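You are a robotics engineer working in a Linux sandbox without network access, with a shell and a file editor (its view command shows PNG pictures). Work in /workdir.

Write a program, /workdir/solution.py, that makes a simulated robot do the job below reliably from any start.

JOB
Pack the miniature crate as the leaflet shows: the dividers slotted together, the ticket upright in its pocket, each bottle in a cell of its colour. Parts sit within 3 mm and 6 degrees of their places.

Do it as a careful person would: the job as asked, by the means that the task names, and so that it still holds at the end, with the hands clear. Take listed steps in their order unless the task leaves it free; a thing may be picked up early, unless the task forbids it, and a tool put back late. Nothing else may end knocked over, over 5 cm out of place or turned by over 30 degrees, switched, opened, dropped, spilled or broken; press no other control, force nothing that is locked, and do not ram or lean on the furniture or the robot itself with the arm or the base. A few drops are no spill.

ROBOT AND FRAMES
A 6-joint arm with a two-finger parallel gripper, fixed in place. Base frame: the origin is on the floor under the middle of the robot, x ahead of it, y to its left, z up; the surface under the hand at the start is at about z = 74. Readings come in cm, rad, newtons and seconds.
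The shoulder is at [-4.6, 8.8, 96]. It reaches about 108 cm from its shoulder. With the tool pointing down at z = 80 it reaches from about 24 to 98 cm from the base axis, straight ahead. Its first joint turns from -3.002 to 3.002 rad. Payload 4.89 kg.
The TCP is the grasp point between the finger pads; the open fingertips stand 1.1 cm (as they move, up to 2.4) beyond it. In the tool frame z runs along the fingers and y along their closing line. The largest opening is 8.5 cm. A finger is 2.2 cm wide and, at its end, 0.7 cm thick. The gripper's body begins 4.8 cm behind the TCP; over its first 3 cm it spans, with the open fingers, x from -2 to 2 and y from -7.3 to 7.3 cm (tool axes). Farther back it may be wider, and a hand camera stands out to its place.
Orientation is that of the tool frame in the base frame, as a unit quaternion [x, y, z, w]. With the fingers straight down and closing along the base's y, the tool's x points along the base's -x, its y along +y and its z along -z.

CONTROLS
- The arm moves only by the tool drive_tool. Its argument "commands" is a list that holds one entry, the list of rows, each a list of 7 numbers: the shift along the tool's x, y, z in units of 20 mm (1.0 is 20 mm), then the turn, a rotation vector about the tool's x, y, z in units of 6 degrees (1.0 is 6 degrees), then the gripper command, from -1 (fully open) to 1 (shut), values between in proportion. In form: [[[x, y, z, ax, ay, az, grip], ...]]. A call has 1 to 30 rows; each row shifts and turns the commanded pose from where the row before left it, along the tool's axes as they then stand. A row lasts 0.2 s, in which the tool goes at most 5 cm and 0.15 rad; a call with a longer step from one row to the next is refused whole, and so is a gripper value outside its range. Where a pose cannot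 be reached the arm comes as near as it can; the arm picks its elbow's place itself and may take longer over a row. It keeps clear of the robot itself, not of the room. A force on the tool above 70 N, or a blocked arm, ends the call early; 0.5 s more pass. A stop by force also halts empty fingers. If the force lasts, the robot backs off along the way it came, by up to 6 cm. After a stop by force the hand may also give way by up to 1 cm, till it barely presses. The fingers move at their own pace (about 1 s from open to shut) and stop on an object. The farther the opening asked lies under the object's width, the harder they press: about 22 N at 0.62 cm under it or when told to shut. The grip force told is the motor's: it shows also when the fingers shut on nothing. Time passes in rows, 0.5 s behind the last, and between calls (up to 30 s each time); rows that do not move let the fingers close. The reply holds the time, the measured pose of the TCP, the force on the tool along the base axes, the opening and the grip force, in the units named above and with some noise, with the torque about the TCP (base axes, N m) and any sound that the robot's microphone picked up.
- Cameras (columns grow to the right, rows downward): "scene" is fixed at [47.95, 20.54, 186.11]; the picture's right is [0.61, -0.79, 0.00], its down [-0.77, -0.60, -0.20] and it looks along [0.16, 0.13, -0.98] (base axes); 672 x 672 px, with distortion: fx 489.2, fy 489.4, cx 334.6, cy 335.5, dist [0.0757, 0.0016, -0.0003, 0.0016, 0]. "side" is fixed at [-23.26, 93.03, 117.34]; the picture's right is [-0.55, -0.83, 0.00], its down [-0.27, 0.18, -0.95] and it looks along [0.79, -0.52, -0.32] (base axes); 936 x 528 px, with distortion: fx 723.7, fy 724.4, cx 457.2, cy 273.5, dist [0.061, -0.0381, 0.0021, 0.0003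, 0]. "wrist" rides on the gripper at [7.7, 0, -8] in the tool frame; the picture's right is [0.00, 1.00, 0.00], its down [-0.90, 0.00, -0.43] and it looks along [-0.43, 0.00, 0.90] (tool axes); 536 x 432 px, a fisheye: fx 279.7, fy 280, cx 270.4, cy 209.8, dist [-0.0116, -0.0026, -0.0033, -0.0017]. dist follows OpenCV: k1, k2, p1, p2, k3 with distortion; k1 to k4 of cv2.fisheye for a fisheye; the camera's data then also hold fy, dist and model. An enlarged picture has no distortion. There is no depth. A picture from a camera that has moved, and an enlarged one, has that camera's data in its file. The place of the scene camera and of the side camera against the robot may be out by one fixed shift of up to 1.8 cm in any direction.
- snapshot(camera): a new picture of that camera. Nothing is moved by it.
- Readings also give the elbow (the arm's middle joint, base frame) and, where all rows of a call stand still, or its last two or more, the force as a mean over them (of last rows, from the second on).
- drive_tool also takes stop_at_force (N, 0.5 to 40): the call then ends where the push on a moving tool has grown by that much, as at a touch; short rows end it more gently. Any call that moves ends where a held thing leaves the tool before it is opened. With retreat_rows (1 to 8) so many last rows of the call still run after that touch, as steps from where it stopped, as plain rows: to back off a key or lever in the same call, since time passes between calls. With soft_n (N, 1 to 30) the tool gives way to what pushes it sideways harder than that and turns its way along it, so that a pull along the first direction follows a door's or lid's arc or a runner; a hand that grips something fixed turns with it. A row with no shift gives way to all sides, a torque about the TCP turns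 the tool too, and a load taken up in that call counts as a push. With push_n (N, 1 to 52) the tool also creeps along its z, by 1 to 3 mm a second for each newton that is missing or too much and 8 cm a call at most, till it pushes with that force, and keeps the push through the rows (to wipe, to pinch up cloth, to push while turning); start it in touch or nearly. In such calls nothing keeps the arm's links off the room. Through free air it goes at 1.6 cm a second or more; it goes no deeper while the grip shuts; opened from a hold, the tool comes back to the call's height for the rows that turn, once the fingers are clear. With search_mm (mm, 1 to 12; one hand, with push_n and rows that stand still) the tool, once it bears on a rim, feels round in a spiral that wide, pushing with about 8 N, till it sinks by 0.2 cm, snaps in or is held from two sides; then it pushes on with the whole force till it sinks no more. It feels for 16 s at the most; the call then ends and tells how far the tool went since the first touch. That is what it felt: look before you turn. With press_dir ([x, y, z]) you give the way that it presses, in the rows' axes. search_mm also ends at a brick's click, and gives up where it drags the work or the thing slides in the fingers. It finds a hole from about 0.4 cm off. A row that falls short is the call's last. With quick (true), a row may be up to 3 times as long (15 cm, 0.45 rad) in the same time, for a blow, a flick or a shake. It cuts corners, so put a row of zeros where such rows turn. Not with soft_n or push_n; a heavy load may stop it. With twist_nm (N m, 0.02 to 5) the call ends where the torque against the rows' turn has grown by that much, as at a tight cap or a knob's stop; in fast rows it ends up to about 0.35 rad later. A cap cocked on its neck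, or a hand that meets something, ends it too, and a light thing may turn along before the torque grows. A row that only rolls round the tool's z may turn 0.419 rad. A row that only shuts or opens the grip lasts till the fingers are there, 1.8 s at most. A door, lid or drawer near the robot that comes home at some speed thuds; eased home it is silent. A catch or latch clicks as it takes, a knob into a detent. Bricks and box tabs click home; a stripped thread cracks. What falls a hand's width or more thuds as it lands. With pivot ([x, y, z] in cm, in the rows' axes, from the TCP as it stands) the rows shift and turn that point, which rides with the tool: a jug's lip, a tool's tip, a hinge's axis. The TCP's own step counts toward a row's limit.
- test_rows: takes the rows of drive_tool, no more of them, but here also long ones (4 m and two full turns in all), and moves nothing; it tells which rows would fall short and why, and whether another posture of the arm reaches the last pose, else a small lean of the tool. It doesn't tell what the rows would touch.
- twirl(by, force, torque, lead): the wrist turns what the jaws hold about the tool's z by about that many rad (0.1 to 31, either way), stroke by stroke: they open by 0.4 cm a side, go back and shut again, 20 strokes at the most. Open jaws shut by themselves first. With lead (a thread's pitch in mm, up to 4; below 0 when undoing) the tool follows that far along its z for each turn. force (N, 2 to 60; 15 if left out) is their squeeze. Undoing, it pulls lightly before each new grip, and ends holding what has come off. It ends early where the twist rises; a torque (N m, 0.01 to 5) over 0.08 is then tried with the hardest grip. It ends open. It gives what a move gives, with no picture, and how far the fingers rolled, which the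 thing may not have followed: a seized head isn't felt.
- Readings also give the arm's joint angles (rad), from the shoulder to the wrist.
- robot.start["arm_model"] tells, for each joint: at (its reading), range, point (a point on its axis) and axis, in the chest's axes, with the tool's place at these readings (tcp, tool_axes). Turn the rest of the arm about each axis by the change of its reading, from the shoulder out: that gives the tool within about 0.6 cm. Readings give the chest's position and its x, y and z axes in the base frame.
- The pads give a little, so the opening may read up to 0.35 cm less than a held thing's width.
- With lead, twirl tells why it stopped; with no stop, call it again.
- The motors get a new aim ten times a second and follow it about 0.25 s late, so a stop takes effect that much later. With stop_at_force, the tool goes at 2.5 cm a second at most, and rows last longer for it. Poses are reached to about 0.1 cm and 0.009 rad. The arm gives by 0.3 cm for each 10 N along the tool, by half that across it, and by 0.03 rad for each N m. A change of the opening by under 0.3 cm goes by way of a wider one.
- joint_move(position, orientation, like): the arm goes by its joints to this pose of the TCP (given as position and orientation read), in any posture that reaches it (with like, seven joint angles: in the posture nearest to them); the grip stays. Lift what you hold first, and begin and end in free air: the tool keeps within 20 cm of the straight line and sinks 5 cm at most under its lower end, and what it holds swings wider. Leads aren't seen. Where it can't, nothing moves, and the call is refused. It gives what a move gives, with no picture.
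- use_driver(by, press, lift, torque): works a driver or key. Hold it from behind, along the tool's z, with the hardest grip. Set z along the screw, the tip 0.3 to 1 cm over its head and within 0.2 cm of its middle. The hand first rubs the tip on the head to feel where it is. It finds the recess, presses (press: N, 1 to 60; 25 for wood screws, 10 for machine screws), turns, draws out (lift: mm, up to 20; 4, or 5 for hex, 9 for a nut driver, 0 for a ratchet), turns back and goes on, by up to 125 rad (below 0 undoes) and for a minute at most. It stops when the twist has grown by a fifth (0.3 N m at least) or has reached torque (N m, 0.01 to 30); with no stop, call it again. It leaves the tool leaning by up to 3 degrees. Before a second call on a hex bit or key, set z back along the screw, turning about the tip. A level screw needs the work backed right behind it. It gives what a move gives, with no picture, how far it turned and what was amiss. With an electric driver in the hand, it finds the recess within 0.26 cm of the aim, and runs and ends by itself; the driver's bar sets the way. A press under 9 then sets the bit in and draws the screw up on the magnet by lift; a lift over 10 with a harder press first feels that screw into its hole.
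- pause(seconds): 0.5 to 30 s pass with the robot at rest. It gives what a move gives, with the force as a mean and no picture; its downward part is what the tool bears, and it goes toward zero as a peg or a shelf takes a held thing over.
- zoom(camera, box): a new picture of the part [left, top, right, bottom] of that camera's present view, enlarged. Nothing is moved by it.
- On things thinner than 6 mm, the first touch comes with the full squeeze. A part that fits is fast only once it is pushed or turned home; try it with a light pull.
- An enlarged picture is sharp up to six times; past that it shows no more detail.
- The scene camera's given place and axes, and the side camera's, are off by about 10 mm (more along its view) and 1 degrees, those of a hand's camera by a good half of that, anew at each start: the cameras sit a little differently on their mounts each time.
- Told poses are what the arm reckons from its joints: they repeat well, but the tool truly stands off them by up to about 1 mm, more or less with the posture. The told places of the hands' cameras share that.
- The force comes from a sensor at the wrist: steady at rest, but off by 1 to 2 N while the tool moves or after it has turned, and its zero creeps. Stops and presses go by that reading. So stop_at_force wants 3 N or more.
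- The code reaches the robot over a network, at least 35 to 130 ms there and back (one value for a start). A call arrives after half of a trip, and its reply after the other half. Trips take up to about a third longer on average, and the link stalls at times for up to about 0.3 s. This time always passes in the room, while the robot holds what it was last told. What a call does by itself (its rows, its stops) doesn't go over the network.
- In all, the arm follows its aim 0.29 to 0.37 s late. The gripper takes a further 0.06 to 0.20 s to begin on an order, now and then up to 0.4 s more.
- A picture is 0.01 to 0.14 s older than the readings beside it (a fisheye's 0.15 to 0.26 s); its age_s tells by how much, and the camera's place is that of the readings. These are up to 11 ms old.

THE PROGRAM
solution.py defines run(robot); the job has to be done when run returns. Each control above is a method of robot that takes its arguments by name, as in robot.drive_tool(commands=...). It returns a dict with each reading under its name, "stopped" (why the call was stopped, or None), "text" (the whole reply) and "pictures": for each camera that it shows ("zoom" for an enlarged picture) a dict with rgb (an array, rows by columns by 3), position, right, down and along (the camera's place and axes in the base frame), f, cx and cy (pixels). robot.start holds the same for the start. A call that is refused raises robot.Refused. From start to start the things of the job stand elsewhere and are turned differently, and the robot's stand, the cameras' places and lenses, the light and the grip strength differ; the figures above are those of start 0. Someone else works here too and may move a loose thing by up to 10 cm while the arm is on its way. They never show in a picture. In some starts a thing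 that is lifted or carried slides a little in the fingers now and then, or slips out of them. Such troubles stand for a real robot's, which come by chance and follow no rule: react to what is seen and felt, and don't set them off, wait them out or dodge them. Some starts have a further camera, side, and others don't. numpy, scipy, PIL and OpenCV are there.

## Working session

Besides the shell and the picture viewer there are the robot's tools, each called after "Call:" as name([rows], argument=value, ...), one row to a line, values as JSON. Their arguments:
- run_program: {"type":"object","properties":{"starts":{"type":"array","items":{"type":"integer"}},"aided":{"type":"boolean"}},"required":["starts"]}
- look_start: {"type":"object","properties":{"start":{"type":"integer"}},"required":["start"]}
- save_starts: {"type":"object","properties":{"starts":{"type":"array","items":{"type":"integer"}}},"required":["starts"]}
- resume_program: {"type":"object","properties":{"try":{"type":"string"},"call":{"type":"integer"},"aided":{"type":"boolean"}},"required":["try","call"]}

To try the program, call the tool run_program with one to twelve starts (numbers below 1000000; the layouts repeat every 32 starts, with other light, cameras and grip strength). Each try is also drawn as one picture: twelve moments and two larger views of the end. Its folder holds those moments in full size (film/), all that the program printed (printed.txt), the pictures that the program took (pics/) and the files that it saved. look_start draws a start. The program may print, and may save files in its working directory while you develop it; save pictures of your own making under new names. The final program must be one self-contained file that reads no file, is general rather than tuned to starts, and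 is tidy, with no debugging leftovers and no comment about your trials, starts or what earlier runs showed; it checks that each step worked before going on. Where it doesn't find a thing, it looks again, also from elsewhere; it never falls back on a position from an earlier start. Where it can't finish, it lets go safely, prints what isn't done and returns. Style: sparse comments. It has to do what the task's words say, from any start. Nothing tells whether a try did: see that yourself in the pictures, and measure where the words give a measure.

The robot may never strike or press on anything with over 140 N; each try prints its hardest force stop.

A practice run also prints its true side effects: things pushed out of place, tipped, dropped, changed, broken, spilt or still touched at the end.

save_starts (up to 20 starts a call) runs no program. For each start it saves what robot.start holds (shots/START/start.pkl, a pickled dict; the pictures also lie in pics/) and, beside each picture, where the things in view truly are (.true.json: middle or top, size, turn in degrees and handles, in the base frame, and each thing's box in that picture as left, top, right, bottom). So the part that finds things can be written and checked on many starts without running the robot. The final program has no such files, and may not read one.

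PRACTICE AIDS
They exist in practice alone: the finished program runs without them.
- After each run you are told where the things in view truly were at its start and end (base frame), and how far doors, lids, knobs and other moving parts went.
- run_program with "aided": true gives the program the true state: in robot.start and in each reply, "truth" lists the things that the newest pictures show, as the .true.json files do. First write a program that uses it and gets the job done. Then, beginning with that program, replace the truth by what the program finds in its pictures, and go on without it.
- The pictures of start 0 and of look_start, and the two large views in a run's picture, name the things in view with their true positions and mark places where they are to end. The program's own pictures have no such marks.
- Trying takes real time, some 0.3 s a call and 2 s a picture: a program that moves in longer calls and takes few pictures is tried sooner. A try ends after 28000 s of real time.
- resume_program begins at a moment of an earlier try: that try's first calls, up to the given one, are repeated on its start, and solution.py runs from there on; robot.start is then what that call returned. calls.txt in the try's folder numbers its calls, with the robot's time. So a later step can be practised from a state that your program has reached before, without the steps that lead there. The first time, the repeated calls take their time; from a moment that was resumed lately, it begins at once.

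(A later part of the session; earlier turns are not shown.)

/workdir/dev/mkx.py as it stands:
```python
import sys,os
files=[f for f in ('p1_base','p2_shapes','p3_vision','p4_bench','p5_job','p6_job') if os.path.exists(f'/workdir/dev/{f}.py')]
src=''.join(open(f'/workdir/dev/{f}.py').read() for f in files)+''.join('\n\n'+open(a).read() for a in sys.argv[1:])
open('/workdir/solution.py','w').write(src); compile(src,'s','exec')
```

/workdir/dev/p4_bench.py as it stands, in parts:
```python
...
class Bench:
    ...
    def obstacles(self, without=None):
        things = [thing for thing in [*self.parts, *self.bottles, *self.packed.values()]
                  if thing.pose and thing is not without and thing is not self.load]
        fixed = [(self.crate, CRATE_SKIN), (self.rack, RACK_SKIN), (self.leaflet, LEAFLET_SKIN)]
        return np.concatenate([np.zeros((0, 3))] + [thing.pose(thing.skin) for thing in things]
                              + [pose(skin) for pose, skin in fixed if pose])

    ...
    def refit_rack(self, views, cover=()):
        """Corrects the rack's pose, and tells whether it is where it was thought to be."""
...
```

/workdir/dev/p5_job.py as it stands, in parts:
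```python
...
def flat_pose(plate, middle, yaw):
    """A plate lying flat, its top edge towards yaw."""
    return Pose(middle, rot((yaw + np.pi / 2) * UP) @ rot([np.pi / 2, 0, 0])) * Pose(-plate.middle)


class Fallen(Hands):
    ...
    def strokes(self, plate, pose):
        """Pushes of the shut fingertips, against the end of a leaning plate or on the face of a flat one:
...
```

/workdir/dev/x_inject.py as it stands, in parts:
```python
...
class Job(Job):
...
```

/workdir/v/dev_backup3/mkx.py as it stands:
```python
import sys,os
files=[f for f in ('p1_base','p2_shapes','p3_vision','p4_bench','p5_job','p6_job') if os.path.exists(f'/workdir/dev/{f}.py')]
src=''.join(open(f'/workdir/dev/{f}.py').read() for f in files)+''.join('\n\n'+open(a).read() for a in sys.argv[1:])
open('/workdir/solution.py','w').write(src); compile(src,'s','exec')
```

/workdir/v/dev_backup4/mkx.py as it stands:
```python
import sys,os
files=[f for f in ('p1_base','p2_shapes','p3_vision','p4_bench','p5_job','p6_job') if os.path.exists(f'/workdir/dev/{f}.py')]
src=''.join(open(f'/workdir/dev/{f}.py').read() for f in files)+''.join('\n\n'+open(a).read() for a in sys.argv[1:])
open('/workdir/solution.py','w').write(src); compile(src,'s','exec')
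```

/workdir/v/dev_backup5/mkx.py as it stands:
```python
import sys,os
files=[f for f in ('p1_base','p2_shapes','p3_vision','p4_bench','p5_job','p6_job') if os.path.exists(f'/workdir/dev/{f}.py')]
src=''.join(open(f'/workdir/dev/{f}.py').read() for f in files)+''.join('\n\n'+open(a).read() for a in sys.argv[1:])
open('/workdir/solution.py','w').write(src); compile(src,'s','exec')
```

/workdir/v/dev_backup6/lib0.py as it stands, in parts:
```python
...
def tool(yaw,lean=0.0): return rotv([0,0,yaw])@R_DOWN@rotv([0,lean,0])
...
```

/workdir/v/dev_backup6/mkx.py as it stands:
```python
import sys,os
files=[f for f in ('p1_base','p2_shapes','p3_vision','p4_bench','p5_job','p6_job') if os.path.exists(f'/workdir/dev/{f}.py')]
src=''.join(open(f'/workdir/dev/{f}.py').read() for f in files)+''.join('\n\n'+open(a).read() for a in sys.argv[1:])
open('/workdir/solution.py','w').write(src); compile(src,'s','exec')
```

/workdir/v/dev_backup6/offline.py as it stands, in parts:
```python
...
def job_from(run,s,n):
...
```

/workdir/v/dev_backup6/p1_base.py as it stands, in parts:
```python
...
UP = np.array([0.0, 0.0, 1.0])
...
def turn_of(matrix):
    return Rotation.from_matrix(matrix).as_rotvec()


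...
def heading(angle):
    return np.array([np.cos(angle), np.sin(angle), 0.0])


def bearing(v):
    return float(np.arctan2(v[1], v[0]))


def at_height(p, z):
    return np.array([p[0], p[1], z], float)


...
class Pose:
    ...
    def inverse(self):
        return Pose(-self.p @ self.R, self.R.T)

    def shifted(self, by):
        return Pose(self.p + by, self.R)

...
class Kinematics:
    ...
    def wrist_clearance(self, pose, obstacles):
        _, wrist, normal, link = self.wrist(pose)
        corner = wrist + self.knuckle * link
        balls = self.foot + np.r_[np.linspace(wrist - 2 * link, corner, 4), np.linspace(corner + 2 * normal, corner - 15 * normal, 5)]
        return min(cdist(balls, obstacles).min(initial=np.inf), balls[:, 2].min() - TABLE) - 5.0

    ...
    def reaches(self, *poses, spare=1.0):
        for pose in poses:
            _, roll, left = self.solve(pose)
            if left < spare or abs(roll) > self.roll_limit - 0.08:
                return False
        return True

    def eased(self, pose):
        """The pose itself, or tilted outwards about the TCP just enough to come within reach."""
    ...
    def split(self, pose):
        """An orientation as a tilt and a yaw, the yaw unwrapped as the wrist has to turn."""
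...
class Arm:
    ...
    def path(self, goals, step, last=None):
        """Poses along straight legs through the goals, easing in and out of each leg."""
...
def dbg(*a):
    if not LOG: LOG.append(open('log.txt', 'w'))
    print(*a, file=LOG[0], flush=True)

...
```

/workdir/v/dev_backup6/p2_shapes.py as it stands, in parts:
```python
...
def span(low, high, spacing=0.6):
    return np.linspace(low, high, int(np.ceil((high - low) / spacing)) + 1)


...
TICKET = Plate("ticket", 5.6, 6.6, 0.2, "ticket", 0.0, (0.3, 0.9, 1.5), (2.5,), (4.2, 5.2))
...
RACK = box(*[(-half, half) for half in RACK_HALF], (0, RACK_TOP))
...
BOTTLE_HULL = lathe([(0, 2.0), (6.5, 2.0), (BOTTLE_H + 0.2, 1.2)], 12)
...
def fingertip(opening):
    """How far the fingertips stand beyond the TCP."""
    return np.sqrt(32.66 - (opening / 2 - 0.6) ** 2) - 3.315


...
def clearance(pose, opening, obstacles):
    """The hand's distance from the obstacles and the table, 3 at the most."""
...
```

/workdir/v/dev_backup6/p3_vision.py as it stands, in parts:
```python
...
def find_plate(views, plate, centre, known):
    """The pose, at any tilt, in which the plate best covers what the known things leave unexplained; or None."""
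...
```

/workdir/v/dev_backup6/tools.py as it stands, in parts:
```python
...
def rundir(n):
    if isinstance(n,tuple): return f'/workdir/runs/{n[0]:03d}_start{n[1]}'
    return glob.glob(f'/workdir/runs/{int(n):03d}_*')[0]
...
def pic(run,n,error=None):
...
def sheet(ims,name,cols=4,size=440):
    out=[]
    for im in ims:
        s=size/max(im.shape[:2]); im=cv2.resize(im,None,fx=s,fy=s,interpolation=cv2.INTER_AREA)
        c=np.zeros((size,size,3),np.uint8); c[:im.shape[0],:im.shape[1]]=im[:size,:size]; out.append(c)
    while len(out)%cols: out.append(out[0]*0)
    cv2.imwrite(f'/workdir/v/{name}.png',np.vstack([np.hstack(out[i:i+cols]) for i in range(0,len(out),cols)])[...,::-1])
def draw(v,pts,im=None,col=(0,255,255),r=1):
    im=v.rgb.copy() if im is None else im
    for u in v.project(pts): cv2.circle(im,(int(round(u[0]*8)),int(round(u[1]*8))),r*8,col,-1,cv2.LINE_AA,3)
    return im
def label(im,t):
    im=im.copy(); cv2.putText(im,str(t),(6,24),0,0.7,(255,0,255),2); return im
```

```bash
cd /workdir/dev; for s in 96 99 100 101; do echo == $s; grep -nE "^(NOTE|MISHAP|hook plan)" /workdir/runs/029_start$s/log.txt | cut -c1-110 | awk '{k=$0; sub(/^[0-9]+:/,"",k); sub(/call [0-9]+/,"",k); if(k!=p) print; p=k}'; done; grep -n "fell short" -B7 /workdir/runs/029_start99/log.txt | head -24 | cut -c1-330
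```

```text
== 96
106:NOTE INJECT long divider 0.21 0 call 59
108:MISHAP injected call 60
130:NOTE found long divider [3.7 2.8 5.2] slope 90.0 roll 0.0
386:NOTE INJECT ticket 0.27 0 call 202
388:MISHAP injected call 203
410:NOTE found ticket [ 15.7 -16.    2.7] slope -56.0 roll 0.0
413:NOTE shove on_face False [ 11.7 -11.7   0. ]
440:NOTE found ticket [ 18.7 -19.9   0.1] slope -0.0 roll 0.01
443:hook plan rise 52.0 x 1.5999999999999999 lean -0.3 depth 1.6 opening 3.8
444:hook plan rise 52.0 x 1.5999999999999999 lean 0 depth 1.6 opening 3.8
445:hook plan rise 52.0 x 0 lean 0 depth 1.6 opening 3.8
446:hook plan rise 52.0 x -1.5999999999999999 lean 0 depth 1.6 opening 3.8
447:hook plan rise 52.0 x -1.5999999999999999 lean -0.3 depth 1.6 opening 3.8
448:hook plan rise 38.0 x 0 lean 0 depth 1.6 opening 2.8
460:hook plan rise 38.0 x 0 lean 0 depth 2.1 opening 3.2
461:hook plan rise 30.0 x 0 lean 0 depth 2.1 opening 2.6
462:NOTE pinch; ledge [13.  -5.3  6.5] [-7.4  0.   6.5]
496:NOTE found ticket [13.  -5.3  6.5] slope 0.0 roll -0.0
499:hook plan rise 30.0 x 0 lean 0 depth 2.1 opening 2.6
500:NOTE hook
514:NOTE regrip 0.24
607:NOTE INJECT white bottle 0.56 0.35 call 316
609:MISHAP injected call 317
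615:NOTE strays 0 0
683:MISHAP the fallen white bottle cannot be gripped call 362
== 99
166:NOTE INJECT short divider 0.95 0 call 93
168:MISHAP injected call 94
189:NOTE found short divider [27.5 -8.   8.1] slope 89.0 roll 0.01
392:NOTE INJECT ticket 0 0 call 209
394:MISHAP injected call 210
434:NOTE found ticket [-14.2 -14.2   0.1] slope -0.0 roll -0.0
437:hook plan rise 38.0 x 0 lean 0 depth 1.6 opening 2.8
441:hook plan rise 45.0 x 0 lean 0 depth 1.6 opening 3.2
442:hook plan rise 38.0 x 0 lean 0 depth 1.6 opening 2.8
443:hook plan rise 45.0 x 0 lean 0 depth 1.6 opening 3.2
444:hook plan rise 38.0 x 0 lean 0 depth 1.6 opening 2.8
445:hook plan rise 52.0 x 0 lean 0 depth 1.6 opening 3.8
446:hook plan rise 38.0 x 0 lean 0 depth 1.6 opening 2.8
458:hook plan rise 30.0 x 0 lean 0 depth 2.1 opening 2.6
460:NOTE pinch; ledge [21.9 -4.7  6.5] [-7.4  0.   6.5]
493:NOTE found ticket [22.1 -4.8  6.5] slope -1.0 roll -0.0
496:hook plan rise 38.0 x 0 lean 0 depth 2.1 opening 3.2
497:NOTE hook
511:NOTE regrip 0.05
800:NOTE INJECT white bottle 0.93 0.35 call 443
802:MISHAP injected call 444
808:NOTE strays 0 0
861:MISHAP the arm fell short call 473
== 100
118:NOTE INJECT long divider 0 0 call 68
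120:MISHAP injected call 69
138:NOTE found long divider [-0.1  4.   4.3] slope 46.0 roll 0.01
141:hook plan rise 30.0 x 7.2 lean -0.3 depth 2.1 opening 2.6
142:hook plan rise 0.0 x -7.2 lean 0 depth 2.1 opening 1.5
143:NOTE shove on_face False [-1.8  1.8  0. ]
166:NOTE found long divider [-1.8  4.   4.2] slope 46.0 roll -0.0
169:hook plan rise 0.0 x -7.2 lean 0 depth 2.1 opening 1.5
170:NOTE hook
183:NOTE regrip 0.03
244:NOTE INJECT short divider 0.61 0 call 129
246:MISHAP injected call 130
264:NOTE found short divider [16.7  2.1  0.3] slope -3.0 roll 0.01
267:NOTE shove on_face True [3.5 2.  0. ]
290:NOTE found short divider [16.9  4.9  0.3] slope -3.0 roll 0.0
293:NOTE shove on_face True [-2.3  1.   0. ]
317:NOTE found short divider [16.9  4.9  0.3] slope -3.0 roll 0.0
320:NOTE shove on_face True [-2.3  1.   0. ]
344:NOTE found short divider [15.8  4.6  0.1] slope 0.0 roll 0.01
347:NOTE shove on_face True [2.5 0.1 0. ]
370:NOTE found short divider [16.6  5.5  0.1] slope 0.0 roll 0.0
373:NOTE shove on_face True [-2.3  0.9  0. ]
396:NOTE found short divider [15.4  5.2  0.2] slope 0.0 roll 0.01
399:NOTE shove on_face True [ 2.3 -0.9  0. ]
422:NOTE found short divider [16.5  5.8  0.2] slope 0.0 roll 0.0
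425:NOTE shove on_face True [ 2.3 -0.9  0. ]
448:NOTE found short divider [16.6  5.9  0.1] slope -0.0 roll 0.0
451:NOTE shove on_face True [ 2.3 -0.9  0. ]
458:MISHAP the short divider stays out of reach call 221
475:NOTE found short divider [16.6  5.9  0.1] slope 0.0 roll 0.0
478:NOTE shove on_face True [ 2.3 -1.   0. ]
500:NOTE found short divider [16.6  5.9  0.1] slope -0.0 roll 0.0
503:NOTE shove on_face True [ 2.3 -1.   0. ]
525:NOTE found short divider [16.6  5.9  0.1] slope -0.0 roll 0.01
528:NOTE shove on_face True [ 2.3 -1.   0. ]
550:NOTE found short divider [16.6  6.   0.2] slope -0.0 roll 0.0
553:NOTE shove on_face True [ 2.3 -1.   0. ]
575:NOTE found short divider [16.6  6.   0.1] slope -0.0 roll 0.0
578:NOTE shove on_face True [-2.5  0.   0. ]
601:NOTE found short divider [15.7  5.2  0.2] slope 0.0 roll 0.01
604:NOTE shove on_face True [ 2.3 -1.   0. ]
627:NOTE found short divider [16.6  5.7  0.1] slope 0.0 roll 0.01
630:NOTE shove on_face True [-2.3  1.   0. ]
653:NOTE found short divider [15.3  5.3  0.1] slope 0.0 roll 0.0
656:NOTE shove on_face True [ 2.3 -1.   0. ]
663:MISHAP the short divider stays out of reach call 310
681:NOTE found short divider [16.6  5.9  0.2] slope 0.0 roll 0.01
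684:NOTE shove on_face True [ 2.3 -1.   0. ]
706:NOTE found short divider [16.6  5.9  0.2] slope -0.0 roll 0.0
709:NOTE shove on_face True [ 2.3 -1.   0. ]
731:NOTE found short divider [16.6  5.9  0.1] slope -0.0 roll 0.0
734:NOTE shove on_face True [ 2.3 -1.   0. ]
756:NOTE found short divider [16.6  6.   0.1] slope -0.0 roll 0.0
759:NOTE shove on_face True [-2.5  0.   0. ]
782:NOTE found short divider [15.8  5.3  0.2] slope 0.0 roll 0.0
785:NOTE shove on_face True [-1.7  1.8  0. ]
809:NOTE found short divider [14.3  5.5  0.1] slope 0.0 roll 0.0
812:hook plan rise 30.0 x 5.1499999999999995 lean 0 depth 2.1 opening 2.6
814:NOTE pinch; ledge [37.9 -2.2  6.6] [ 7.7 -0.   6.6]
848:NOTE found short divider [38.  -2.2  6.6] slope -0.0 roll 0.0
851:hook plan rise 30.0 x 0 lean -0.3 depth 2.1 opening 2.6
852:NOTE hook
865:NOTE regrip 0.6
1112:MISHAP it slipped out of the fingers call 533
1118:NOTE strays 0 0
1172:MISHAP it slipped out of the fingers call 569
1178:NOTE strays 0 0
1270:MISHAP it slipped out of the fingers call 631
1276:NOTE strays 0 0
1388:MISHAP it slipped out of the fingers call 706
1394:NOTE strays 0 0
== 101
243:NOTE INJECT short divider 0.41 0 call 135
245:MISHAP injected call 136
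263:NOTE found short divider [11.3  0.5  1.3] slope 6.0 roll -0.14
266:NOTE shove on_face True [-0.8 -2.4  0. ]
289:NOTE found short divider [11.4  0.4  1.3] slope 6.0 roll -0.14
292:NOTE shove on_face True [-0.8 -2.4  0. ]
315:NOTE found short divider [11.4  0.4  1.3] slope 6.0 roll -0.14
318:NOTE shove on_face True [-0.8 -2.4  0. ]
341:NOTE found short divider [11.4  0.4  1.3] slope 5.0 roll -0.14
344:NOTE shove on_face True [-0.8 -2.4  0. ]
367:NOTE found short divider [11.4  0.4  1.2] slope 5.0 roll -0.14
370:NOTE shove on_face True [-0.8 -2.4  0. ]
393:NOTE found short divider [11.5  0.4  1.2] slope 5.0 roll -0.14
396:NOTE shove on_face True [-0.8 -2.4  0. ]
419:NOTE found short divider [11.5  0.4  1.3] slope 5.0 roll -0.14
422:NOTE shove on_face True [-0.8 -2.4  0. ]
445:NOTE found short divider [11.5  0.3  1.3] slope 1.0 roll -0.18
448:NOTE shove on_face True [-0.8 -2.4  0. ]
455:MISHAP the short divider stays out of reach call 225
473:NOTE found short divider [11.6  0.3  0.5] slope 2.0 roll -0.03
476:hook plan rise 45.0 x 0 lean 0 depth 1.6 opening 3.2
478:hook plan rise 52.0 x 0 lean 0 depth 1.6 opening 3.8
480:hook plan rise 45.0 x 0 lean 0 depth 1.6 opening 3.2
482:hook plan rise 52.0 x 0 lean 0 depth 1.6 opening 3.8
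483:hook plan rise 38.0 x 0 lean -0.3 depth 1.6 opening 2.8
484:hook plan rise 52.0 x 0 lean 0 depth 2.1 opening 4.5
485:hook plan rise 38.0 x 0 lean 0 depth 2.1 opening 3.2
486:NOTE pinch; ledge [19.6 10.1  6.6] [-7.7 -0.   6.6]
518:NOTE found short divider [19.9 10.   6.5] slope -0.0 roll -0.0
521:hook plan rise 38.0 x 0 lean 0 depth 2.1 opening 3.2
522:NOTE hook
536:NOTE regrip 0.72
606:NOTE INJECT short divider 0 0 call 299
608:MISHAP injected call 300
626:NOTE found short divider [-0.  -2.9  2.3] slope -0.0 roll -0.0
629:hook plan rise 38.0 x 0 lean 0 depth 1.6 opening 2.8
630:hook plan rise 45.0 x 0 lean 0 depth 1.6 opening 3.2
631:hook plan rise 38.0 x 0 lean 0 depth 1.6 opening 2.8
632:hook plan rise 45.0 x 0 lean 0 depth 1.6 opening 3.2
633:hook plan rise 52.0 x 0 lean 0 depth 1.6 opening 3.8
635:hook plan rise 38.0 x 0 lean 0 depth 1.6 opening 2.8
637:hook plan rise 45.0 x 0 lean 0 depth 1.6 opening 3.2
639:hook plan rise 52.0 x 0 lean 0 depth 1.6 opening 3.8
640:hook plan rise 38.0 x 0 lean -0.3 depth 1.6 opening 2.8
641:hook plan rise 52.0 x 0 lean 0 depth 2.1 opening 4.5
642:hook plan rise 30.0 x 0 lean 0 depth 2.1 opening 2.6
643:NOTE pinch; ledge [19.6 10.1  6.6] [-7.7  0.   6.6]
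676:NOTE found short divider [19.5 10.1  6.5] slope -0.0 roll 0.0
679:hook plan rise 38.0 x 0 lean 0 depth 2.1 opening 3.2
680:NOTE hook
694:NOTE regrip 0.7
971:NOTE INJECT white bottle 0.93 0.0 call 505
973:MISHAP injected call 506
979:NOTE strays 0 1
986:MISHAP the fingers missed the white bottle call 514
992:NOTE strays 1 0
1001:NOTE on top [ 0.45 -0.46 -0.08 -0.04 -0.2   0.  ] 0.18
1003:NOTE stand up 45.0 0 1.7 8.9
1011:MISHAP the fingers missed the white bottle call 527
1017:NOTE strays 0 1
854-bottles seen 0 known 0 packed 11
855-  pic 101 scene survey call 471
856-bottles seen 0 known 0 packed 11
857-  pic 102 scene survey call 472
858-bottles seen 0 known 0 packed 11
859-route 0 3.0
860-move [ 55.53  -4.14 106.  ] miss [-4.109e+01  4.264e+01  3.000e-02] [ 0.     0.004 -1.353] F [-0.2  0.1  0.  -6.  -5.   1. ] w 8.52 0.0 t 860.9   out of reach, approached as far as the arm can: row 5 (row 5: the arm would meet the robot's body; short by 2.2 cm and 0.052 rad)
861:MISHAP the arm fell short call 473
862-move [ 14.44  38.5  106.03] miss [ 0.   -0.01  0.  ] [0.003 0.002 0.   ] F [-0.1  0.2  0.1 -8.  -4.   0. ] w 8.52 0.1 t 861.8   
863-  pic 103 scene survey call 475
864-bottles seen 0 known 0 packed 11
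865-  pic 104 scene survey call 476
866-bottles seen 0 known 0 packed 11
867-route 0 3.0
868-move [ 55.53  -4.14 106.  ] miss [-4.103e+01  4.257e+01  3.000e-02] [ 0.004  0.004 -1.353] F [-0.1  0.3  0.  -8.  -3.   0. ] w 8.52 0.1 t 863.5   out of reach, approached as far as the arm can: row 1 (row 1: the arm would meet the robot's body; short by 1.3 cm and 0.035 rad)
869:MISHAP the arm fell short call 477
870-move [ 14.5   38.43 106.03] miss [0. 0. 0.] [ 0.  0. -0.] F [ -0.    0.3  -0.1 -10.   -4.    0. ] w 8.52 0.0 t 864.4   
871-  pic 105 scene survey call 479
872-bottles seen 0 known 0 packed 11
873-  pic 106 scene survey call 480
874-bottles seen 0 known 0 packed 11
875-route 0 3.0
876-move [ 55.53  -4.14 106.  ] miss [-4.103e+01  4.257e+01  3.000e-02] [ 0.004  0.004 -1.353] F [ 0.   0.3  0.  -9.  -3.   0. ] w 8.52 0.1 t 866.0   out of reach, approached as far as the arm can: row 1 (row 1: the arm would meet the robot's body; short by 1.3 cm and 0.035 rad)
877:MISHAP the arm fell short call 481
```

```bash
cd /workdir/dev; cat > /tmp/t13.py <<'EOF'
import sys; sys.path.insert(0,'/workdir/dev')
from offline import *
def pics_near(run,line,k=1,after=False):
    L=open(rundir(run)+'/log.txt').read().split('\n')
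    if after: return [int(l.split()[1]) for l in L[line:] if l.startswith('  pic')][:k]
    return [int(l.split()[1]) for l in L[:line] if l.startswith('  pic')][-k:]
if __name__=='__main__':
  ims=[]
  for run,ns in (((29,96),pics_near((29,96),683,1)),((29,99),pics_near((29,99),808,1)+pics_near((29,99),808,1,True)),((29,100),pics_near((29,100),448,4)[::2]),((29,101),pics_near((29,101),289,4)[::2]),((29,101),pics_near((29,101),979,1)+pics_near((29,101),992,1))):
    for n in ns: ims.append(label(pic(run,n).rgb,f'{run[1]} {n}'))
  sheet(ims,'a',3,500)
EOF
python /tmp/t13.py; sed -n 836,858p /workdir/runs/029_start99/log.txt | grep ^move | cut -c1-100
```

```text
move [ 42.68  59.27 106.  ] miss [-0.05 -0.04 -0.13] [ 0.003  0.002 -0.003] F [ 0.1  0.1 -0.2 -4.   
move [ 20.13  68.25 106.  ] miss [-0.01 -0.   -0.08] [0.002 0.001 0.004] F [ 0.1  0.  -0.1  2.   2. 
move [  3.72  49.65 106.  ] miss [ 0.09 -0.11 -0.01] [-0.004 -0.002 -0.002] F [-0.1  0.2 -0.3 -9.   
```

View /workdir/v/a.png

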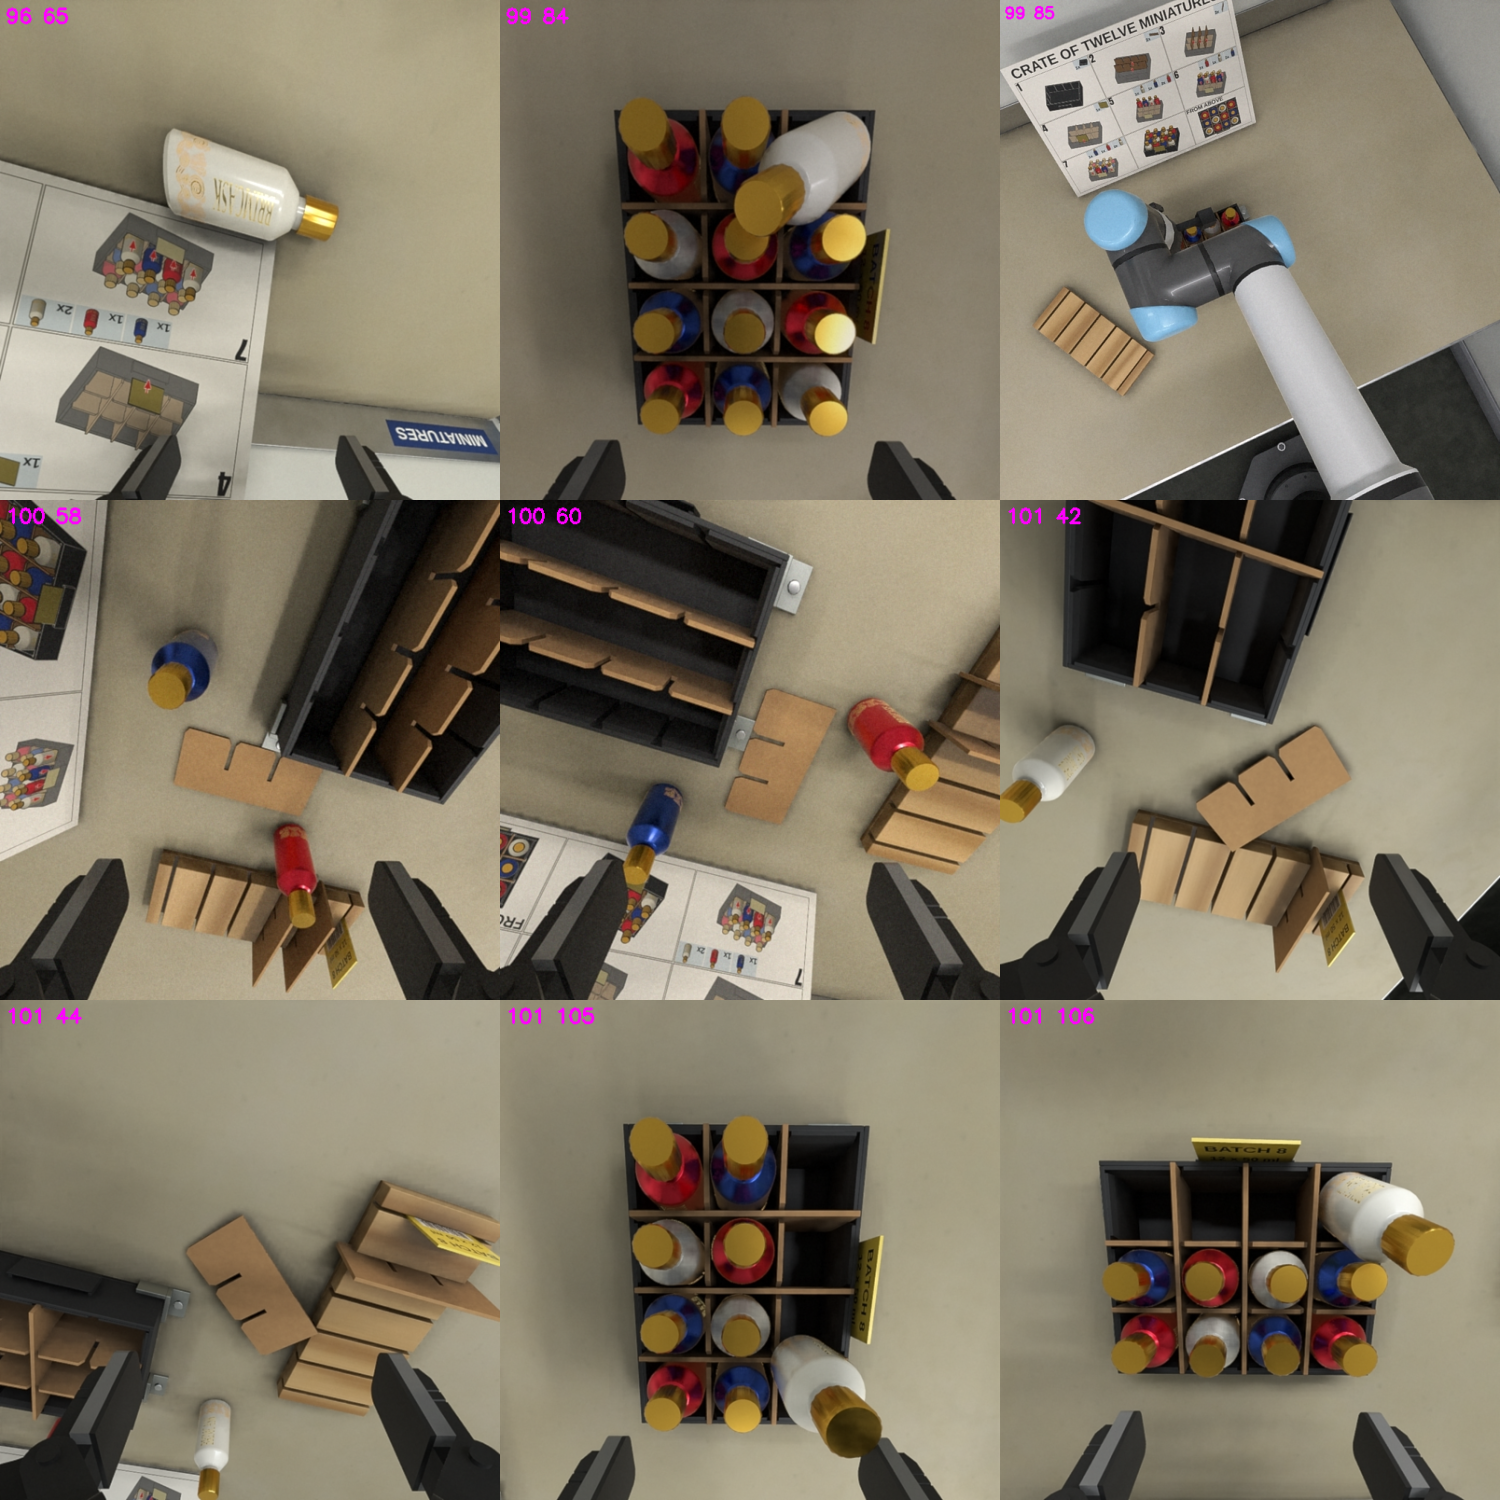

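```bash
cd /workdir/dev; cat > /tmp/t14.py <<'EOF'
import glob,re,numpy as np
for d in sorted(glob.glob('/workdir/runs/0[12]*')):
    try: L=open(d+'/log.txt').read().split('\n')
    except: continue
    for i,l in enumerate(L):
        if l.startswith('MISHAP it slipped'):
            j=max(k for k in range(i) if L[k].startswith('fingers'))
            g=max(k for k in range(j) if L[k].startswith('move'))
            vec=lambda s,key: np.array([float(x) for x in re.search(key+r' \[([^\]]*)\]',s)[1].split()])
            a=vec(L[g],'move'); b=vec(L[i-1],'move'); miss=vec(L[i-1],'miss')
            t0=float(re.search(r' t ([\d.]+)',L[j])[1]); t1=float(re.search(r' t ([\d.]+)',L[i-1])[1])
            w=float(L[j].split()[3])
            print(d[-12:],'w',w,'moves',i-j-1,'dt %.1f'%(t1-t0),'from source',(b+miss-a).round(1),'left',np.linalg.norm(miss).round(1),re.search(r' t [\d.]+ (.{0,50})',L[i-1])[1])
EOF
python /tmp/t14.py
```

```text
s/010_start6 w 1.95 moves 2 dt 2.4 from source [-1.2  0.9 11.4] left 16.0 stopped in row 9: the held thing left the tool; th
s/011_start8 w 1.92 moves 2 dt 2.2 from source [-0.   0.  10.9] left 38.2 stopped in row 8: the held thing left the tool; th
s/012_start3 w 0.16 moves 3 dt 3.8 from source [ 0.2 -0.1 11.9] left 26.9 stopped in row 8: the held thing left the tool; th
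s/012_start3 w 1.92 moves 2 dt 2.5 from source [-1.2  1.6 12.8] left 38.4 stopped in row 11: the held thing left the tool; t
s/012_start5 w 0.27 moves 3 dt 4.3 from source [ 2.1 -0.8 12.2] left 28.1 stopped in row 10: the held thing left the tool; t
s/012_start6 w 0.29 moves 3 dt 4.4 from source [ 3.2 -1.2 12.2] left 17.0 stopped in row 11: the held thing left the tool; t
s/020_start3 w 5.57 moves 3 dt 5.8 from source [21.3 -4.3 10.7] left 0.0 stopped in row 17: the held thing left the tool; t
s/020_start3 w 0.16 moves 2 dt 2.1 from source [ 0.  -0.1 11.8] left 20.8 stopped in row 8: the held thing left the tool; th
/024_start37 w 1.92 moves 2 dt 2.3 from source [-0.1  0.  12.3] left 34.5 stopped in row 9: the held thing left the tool; th
/025_start40 w 1.97 moves 2 dt 2.1 from source [ 0.   0.  11.7] left 33.9 stopped in row 8: the held thing left the tool; th
/025_start43 w 1.96 moves 2 dt 2.0 from source [-0.1 -0.  11.4] left 40.2 stopped in row 8: the held thing left the tool; th
/025_start44 w 0.29 moves 3 dt 4.1 from source [ 0.2 -0.5 12.3] left 20.4 stopped in row 9: the held thing left the tool; th
/025_start44 w 0.29 moves 2 dt 2.6 from source [ 0.6  0.8 12.7] left 19.3 stopped in row 10: the held thing left the tool; t
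/026_start15 w 0.28 moves 3 dt 3.8 from source [ 0.  -0.  11.5] left 17.6 stopped in row 7: the held thing left the tool; th
/027_start67 w 1.88 moves 2 dt 1.9 from source [-0.   0.  10.4] left 17.1 stopped in row 7: the held thing left the tool; th
/028_start74 w 1.92 moves 2 dt 2.0 from source [ 0.  0. 10.] left 10.8 stopped in row 7: the held thing left the tool; th
/028_start75 w 1.92 moves 2 dt 2.3 from source [ 0.   0.  12.1] left 25.4 stopped in row 9: the held thing left the tool; th
/028_start76 w 0.28 moves 3 dt 5.6 from source [  7.  -16.4  12.3] left 0.1 stopped in row 16: the held thing left the tool; t
/028_start76 w 0.28 moves 3 dt 3.8 from source [-0.  -0.  11.3] left 23.8 stopped in row 7: the held thing left the tool; th
/028_start76 w 1.93 moves 2 dt 2.3 from source [-0.   0.  12.2] left 27.3 stopped in row 9: the held thing left the tool; th
029_start100 w 1.96 moves 2 dt 2.3 from source [ 0.   0.1 12.6] left 17.7 stopped in row 9: the held thing left the tool; th
029_start100 w 1.96 moves 2 dt 2.8 from source [-4.5  0.9 12.8] left 10.1 stopped in row 12: the held thing left the tool; t
029_start100 w 1.92 moves 2 dt 2.0 from source [-0.  -0.1 11.2] left 11.9 stopped in row 8: the held thing left the tool; th
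029_start100 w 1.92 moves 2 dt 2.0 from source [ 0.   0.  10.3] left 17.3 stopped in row 7: the held thing left the tool; th
```

```bash
cd /workdir/dev; cat > x_inner.py <<'EOF'
import re
def run(robot):
    job = Job(robot); arm = job.arm
    print('foot', job.kin.foot)
    for b in (-0.2, 0.5, 1.2):
      for z in (80, 90, 100, 106):
        out = []
        for rel in (0, 1.0, -1.0, 2.0, -2.0):
            poses = [Pose(at_height(r * heading(b), z), tool(b + rel)) for r in np.arange(60, 19, -2.0)]
            rows, last = [], arm.pose
            for p in poses:
                d = last.inverse() * p; rows.append([*map(float, np.r_[d.p / 2, turn_of(d.R) / np.radians(6)]), -1.0]); last = p
            t = robot.test_rows(commands=[rows])['text']
            dbg(b, z, rel, t)
            m = re.search(r'[Rr]ows? (\d+)', t)
            out.append('%s%s' % (62 - 2 * int(m[1]), 'B' if 'body' in t else '') if m else '-')
        print(b, z, out)
EOF
python mkx.py x_inner.py
```

```text
(no output)
```

Call:
run_program(starts=[99], aided=true)

```text
start 99: the program ran to its end; ended at 6 s after 60 calls; force stops 0; side effects: none; picture: runs/030_start99/film.png
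truly, at the start (base frame, cm): long divider middle [31.3, 73.6, 77.6], turned -16.0 degrees; long divider middle [32.4, 77.4, 77.6], turned -16.0 degrees; short divider middle [28.1, 62.0, 77.6], turned -16.0 degrees; short divider middle [29.2, 65.9, 77.6], turned -16.0 degrees; short divider middle [30.3, 69.7, 77.6], turned -16.0 degrees; batch ticket middle [27.1, 58.3, 77.9], turned -16.0 degrees; round red miniature middle [75.2, 52.8, 78.9], turned -24.0 degrees; round blue miniature middle [69.7, 61.6, 78.9], turned -65.0 degrees; round white miniature middle [89.6, 34.8, 78.9], turned 139.0 degrees; round red miniature middle [39.2, 45.2, 78.9], turned -92.0 degrees; round blue miniature middle [94.0, 40.3, 78.9], turned 21.0 degrees; round white miniature middle [65.3, 37.8, 78.9], turned 61.0 degrees; round red miniature middle [54.5, 33.9, 78.9], turned -73.0 degrees; round blue miniature middle [85.0, 31.5, 78.9], turned -123.0 degrees; round white miniature middle [82.8, 50.2, 78.9], turned -103.0 degrees; round red miniature middle [72.7, 40.2, 78.9], turned -2.0 degrees
truly, at the end (base frame, cm): long divider middle [31.3, 73.6, 77.6], turned -16.0 degrees; long divider middle [32.4, 77.4, 77.6], turned -16.0 degrees; short divider middle [28.1, 62.0, 77.6], turned -16.0 degrees; short divider middle [29.2, 65.9, 77.6], turned -16.0 degrees; short divider middle [30.3, 69.7, 77.6], turned -16.0 degrees; batch ticket middle [27.1, 58.3, 77.9], turned -16.0 degrees; round red miniature middle [75.2, 52.8, 78.9], turned -24.0 degrees; round blue miniature middle [69.7, 61.6, 78.9], turned -65.0 degrees; round white miniature middle [89.6, 34.8, 78.9], turned 139.0 degrees; round red miniature middle [39.2, 45.2, 78.9], turned -92.0 degrees; round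 blue miniature middle [94.0, 40.3, 78.9], turned 21.0 degrees; round white miniature middle [65.3, 37.8, 78.9], turned 61.0 degrees; round red miniature middle [54.5, 33.9, 78.9], turned -73.0 degrees; round blue miniature middle [85.0, 31.5, 78.9], turned -123.0 degrees; round white miniature middle [82.8, 50.2, 78.9], turned -103.0 degrees; round red miniature middle [72.7, 40.2, 78.9], turned -2.0 degrees
foot [ 6.    0.   95.99]
-0.2 80 ['30B', '30B', '30B', '30B', '30B']
-0.2 90 ['24B', '26B', '26B', '24B', '26B']
-0.2 100 ['22B', '24B', '20B', '20', '24B']
-0.2 106 ['-', '-', '-', '20', '-']
0.5 80 ['30B', '30B', '30B', '30B', '30B']
0.5 90 ['24B', '24B', '24B', '24B', '24B']
0.5 100 ['22B', '22B', '20B', '20B', '22B']
0.5 106 ['-', '-', '-', '-', '-']
1.2 80 ['26B', '26B', '26B', '60', '26B']
1.2 90 ['34B', '34B', '34B', '60', '34B']
1.2 100 ['38B', '38B', '38B', '60', '38B']
1.2 106 ['40B', '40B', '40B', '60', '40B']
```

```bash
cd /workdir/dev; cat > x_inner.py <<'EOF'
import re
def run(robot):
    job = Job(robot); arm = job.arm
    for b in (0.7, 0.85, 1.0, 1.1, 1.3, 1.45, 1.6, 1.8):
        out = []
        for z, lean in ((80, 0), (86, 0), (92, 0), (100, 0), (106, 0), (80, -0.8), (80, 0.8), (92, -0.8), (92, 0.8)):
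            poses = [Pose(at_height(r * heading(b), z), tool(b - 0.3, lean)) for r in np.arange(70, 19, -2.0)]
            rows, last = [], arm.pose
            for p in poses:
                d = last.inverse() * p; rows.append([*map(float, np.r_[d.p / 2, turn_of(d.R) / np.radians(6)]), -1.0]); last = p
            t = robot.test_rows(commands=[rows])['text']
            dbg(b, z, t)
            m = re.search(r'[Rr]ows? (\d+)', t)
            out.append('%s%s' % (72 - 2 * int(m[1]), 'B' if 'body' in t else '') if m else '-')
        print(b, out)
EOF
python mkx.py x_inner.py
```

```text
(no output)
```

Call:
run_program(starts=[3], aided=true)

```text
start 3: the program ran to its end; ended at 4 s after 72 calls; force stops 0; side effects: none; picture: runs/031_start3/film.png
truly, at the start (base frame, cm): long divider middle [31.4, 73.6, 77.6], turned -16.0 degrees; long divider middle [32.5, 77.4, 77.6], turned -16.0 degrees; short divider middle [28.1, 62.0, 77.6], turned -16.0 degrees; short divider middle [29.2, 65.9, 77.6], turned -16.0 degrees; short divider middle [30.3, 69.7, 77.6], turned -16.0 degrees; batch ticket middle [27.1, 58.3, 77.9], turned -16.0 degrees; round red miniature middle [75.2, 52.8, 78.9], turned -24.0 degrees; round blue miniature middle [69.7, 61.6, 78.9], turned -65.0 degrees; round white miniature middle [89.7, 34.7, 78.9], turned 139.0 degrees; round red miniature middle [39.3, 45.2, 78.9], turned -92.0 degrees; round blue miniature middle [94.0, 40.2, 78.9], turned 21.0 degrees; round white miniature middle [65.3, 37.8, 78.9], turned 61.0 degrees; round red miniature middle [54.6, 33.8, 78.9], turned -74.0 degrees; round blue miniature middle [85.0, 31.5, 78.9], turned -123.0 degrees; round white miniature middle [82.8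, 50.2, 78.9], turned -103.0 degrees; round red miniature middle [72.7, 40.2, 78.9], turned -2.0 degrees
truly, at the end (base frame, cm): long divider middle [31.4, 73.6, 77.6], turned -16.0 degrees; long divider middle [32.5, 77.4, 77.6], turned -16.0 degrees; short divider middle [28.1, 62.0, 77.6], turned -16.0 degrees; short divider middle [29.2, 65.9, 77.6], turned -16.0 degrees; short divider middle [30.3, 69.7, 77.6], turned -16.0 degrees; batch ticket middle [27.1, 58.3, 77.9], turned -16.0 degrees; round red miniature middle [75.2, 52.8, 78.9], turned -24.0 degrees; round blue miniature middle [69.7, 61.6, 78.9], turned -65.0 degrees; round white miniature middle [89.7, 34.7, 78.9], turned 139.0 degrees; round red miniature middle [39.3, 45.2, 78.9], turned -92.0 degrees; round blue miniature middle [94.0, 40.2, 78.9], turned 21.0 degrees; round white miniature middle [65.3, 37.8, 78.9], turned 61.0 degrees; round red miniature middle [54.6, 33.8, 78.9], turned -74.0 degrees; round blue miniature middle [85.0, 31.5, 78.9], turned -123.0 degrees; round white miniature middle [82.8, 50.2, 78.9], turned -103.0 degrees; round red miniature middle [72.7, 40.2, 78.9], turned -2.0 degrees
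0.7 ['30B', '26B', '24B', '20B', '-', '20B', '44B', '-', '44B']
0.85 ['28B', '26B', '24B', '36B', '38B', '22B', '44B', '-', '42B']
1.0 ['28B', '30B', '34B', '38B', '40B', '20B', '42B', '-', '42B']
1.1 ['28B', '30B', '34B', '38B', '40B', '-', '42B', '-', '40B']
1.3 ['26B', '30B', '34B', '38B', '40B', '-', '40B', '-', '40B']
1.45 ['26B', '28B', '32B', '36B', '38B', '-', '38B', '-', '38B']
1.6 ['24B', '28B', '34B', '38B', '40B', '-', '38B', '-', '38B']
1.8 ['24B', '30B', '34B', '38B', '40B', '-', '38B', '70', '36B']
```

View /workdir/start0/pics/000_side.png

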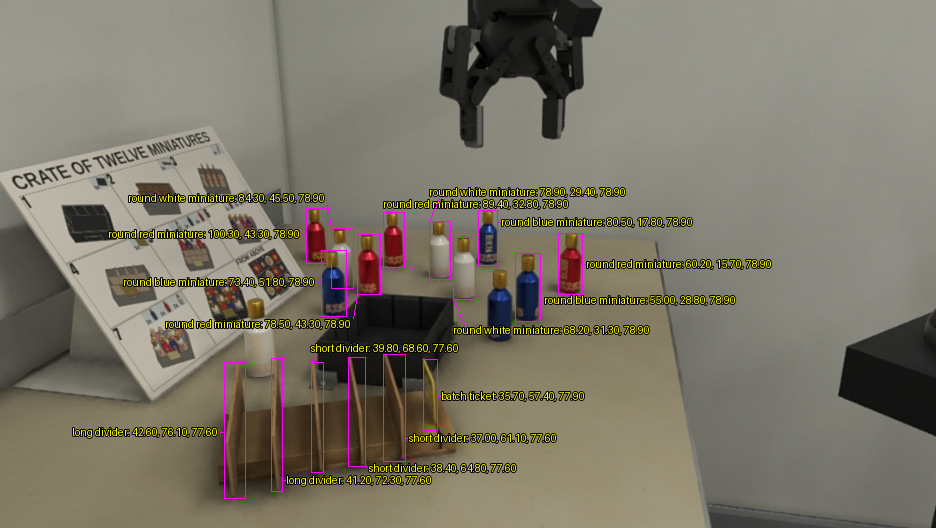

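```bash
cd /workdir/dev; sed -n 266,273p /workdir/runs/029_start101/log.txt | cut -c1-250; sed -n 425,431p /workdir/runs/029_start100/log.txt | cut -c1-250; cat > /tmp/t15.py <<'EOF'
import sys; sys.path.insert(0,'/workdir/dev'); sys.path.insert(0,'/tmp')
from offline import *
from t13 import pics_near
def case(run,line):
    """job and the fallen part's pose as found just before that log line"""
    ns=pics_near(run,line,4); job=job_from(*run,ns[-1]); job.truth=None
    views=[pic(run,n) for n in ns]
    part=[p for p in job.parts if p.place=='loose'][0]; plate=part.plate
    job.refit_rack(views)
    known=[b.pose(BOTTLE_HULL) for b in job.bottles]+([job.rack(RACK)]+[o.pose(o.plate.corners) for o in job.parts if o is not part])*(plate is not TICKET)
    pose=find_plate(views,plate,part.pose(plate.middle),known)
    part.pose=flat_pose(plate, pose(plate.middle), bearing(pose.R[:, 2])) if pose.R[2, 1] > 0.9993 else pose
    job.refit_rack(views,[pose(plate.corners)])
    return job,part,views
if __name__=='__main__':
    run=(26,13); L=open(rundir(run)+'/log.txt').read().split('\n'); line=[i for i,l in enumerate(L) if l.startswith('NOTE found')][0]
    job,part,views=case(run,line)
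    sheet([draw(v,part.pose(part.plate.skin)) for v in views],'a',4,400)
    pose=part.pose; plate=part.plate; obstacles=job.obstacles(part)
    print('radius',np.hypot(*(pose(plate.middle)-job.kin.foot)[:2]),'leaflet frame',job.leaflet.inverse()(pose(plate.corners[[0,3,4,7]])).round(1))
    higher = obstacles[obstacles[:, 2] > pose(plate.corners)[:, 2].min() + 0.4]
    gap = lambda there: cdist(there(plate.skin[::2]), higher).min()
    for spot,stroke,end in job.strokes(plate,pose):
        shares=span(0,1,2/np.linalg.norm(stroke))
        r=[]
        for yaw in pose.yaw + np.array([1, -1, 0, 2]) * np.pi / 2:
            tips = [spot + share * stroke for share in shares]
            R = max((job.kin.eased(Pose(tip + 3 * UP, tool(yaw))).R for tip in tips), key=lambda R: R[2, 2])
            way = [Pose(tip - fingertip(0) * R[:, 2], R).shifted(0.8*UP) for tip in tips]
            r.append((job.kin.reaches(*way),round(min(clearance(w,0,obstacles) for w in way),1),round(min(job.kin.wrist_clearance(w,obstacles) for w in way),1)))
        print(stroke.round(1),'gap',round(gap(pose),2),round(min(gap(pose.shifted(s*stroke)) for s in shares),2),r)
EOF
python /tmp/t15.py 2>&1 | sed 's/np.float64//g'
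```

```text
NOTE shove on_face True [-0.8 -2.4  0. ]
route 0 3.0
move [33.   60.24 86.38] miss [-0.03  0.   -0.  ] [ 0.002  0.    -0.002] F [ 2.   0.6  0.2 -9.  31.   0. ] w 8.51 0.0 t 229.6   
move [33.   60.24 80.15] miss [-0.03  0.01  0.07] [ 0.002  0.    -0.002] F [ 2.   0.7  0.7 -8.  32.   0. ] w 0.0 28.3 t 232.7    HELD short divider [-0.13 -0.05  4.92] tilt 84 z [74.0, 76.6]
move [33.   60.24 77.05] miss [0.01 0.07 0.86] [ 0.002  0.002 -0.002] F [-0.4 -0.6  1.1  7.  -6.  -1. ] w 0.0 28.0 t 235.8 stopped in row 13: the force on the tool changed by as much as was ask 6  HELD short divider [-0.09 -0.11  2.61] tilt 89 z [74.
move [32.24 57.86 77.91] miss [ 0.03  0.03 -0.44] [ 0.    -0.002 -0.002] F [ 0.9  1.3  3.8  7.   0.  -1. ] w 0.0 27.9 t 238.3    HELD short divider [-1.03  2.23  2.17] tilt 90 z [74.0, 76.6]
move [32.27 57.89 81.47] miss [-0.09 -0.05 -0.15] [ 0.002  0.002 -0.   ] F [ 0.3 -0.5 -0.7  7.   4.  -2. ] w 0.0 28.6 t 240.2    HELD short divider [-1.12  2.28  6.02] tilt 85 z [74.0, 76.6]
route 0 3.0
NOTE shove on_face True [ 2.3 -0.9  0. ]
route 0 3.0
move [36.   81.09 86.38] miss [-0.08 -0.04  0.02] [-0.     0.004  0.001] F [ 0.4  0.1 -0.7 -2.   6.  -1. ] w 8.52 0.0 t 448.9   
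move [36.   81.09 79.04] miss [0.   0.02 0.01] [ 0.001  0.004 -0.001] F [-0.3 -0.2  0.5  0.  -7.  -1. ] w 0.0 28.0 t 452.2    HELD short divider [0.04 0.07 4.95] tilt 90 z [74.0, 74.3]
move [36.   81.09 75.94] miss [-0.02  0.01  0.74] [-0.003 -0.003  0.001] F [ 1.  -0.2  0.   9.  10.  -1. ] w 0.0 25.1 t 455.4 stopped in row 13: the force on the tool changed by as much as was ask 6  HELD short divider [0.06 0.08 2.58] tilt 90 z [74.
move [38.33 80.2  76.68] miss [-0.    0.12 -0.02] [ 0.001 -0.003 -0.001] F [-1.8 -0.2  2.7  1.   8.  -1. ] w 0.0 24.9 t 457.9    HELD short divider [ 2.23 -0.89  2.56] tilt 90 z [74.0, 74.3]
move [38.33 80.32 80.66] miss [ 0.01 -0.1  -0.18] [ 0.003 -0.003 -0.   ] F [ 0.4  0.  -1.4 -2.   7.   1. ] w 0.0 27.7 t 459.9    HELD short divider [ 2.34 -0.8   6.37] tilt 90 z [74.0, 74.3]
find_plate 10.4 [48.27, 80.82, 76.51, 2.14, 0.0, 3.05] [-0.16  0.54  2.31  0.03 -0.25  0.04] 0.21 116
Traceback (most recent call last):
  File "/tmp/t15.py", line 17, in <module>
    job,part,views=case(run,line)
                   ~~~~^^^^^^^^^^
  File "/tmp/t15.py", line 12, in case
    part.pose=flat_pose(plate, pose(plate.middle), bearing(pose.R[:, 2])) if pose.R[2, 1] > 0.9993 else pose
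                                                                             ^^^^^^
AttributeError: 'NoneType' object has no attribute 'R'
```

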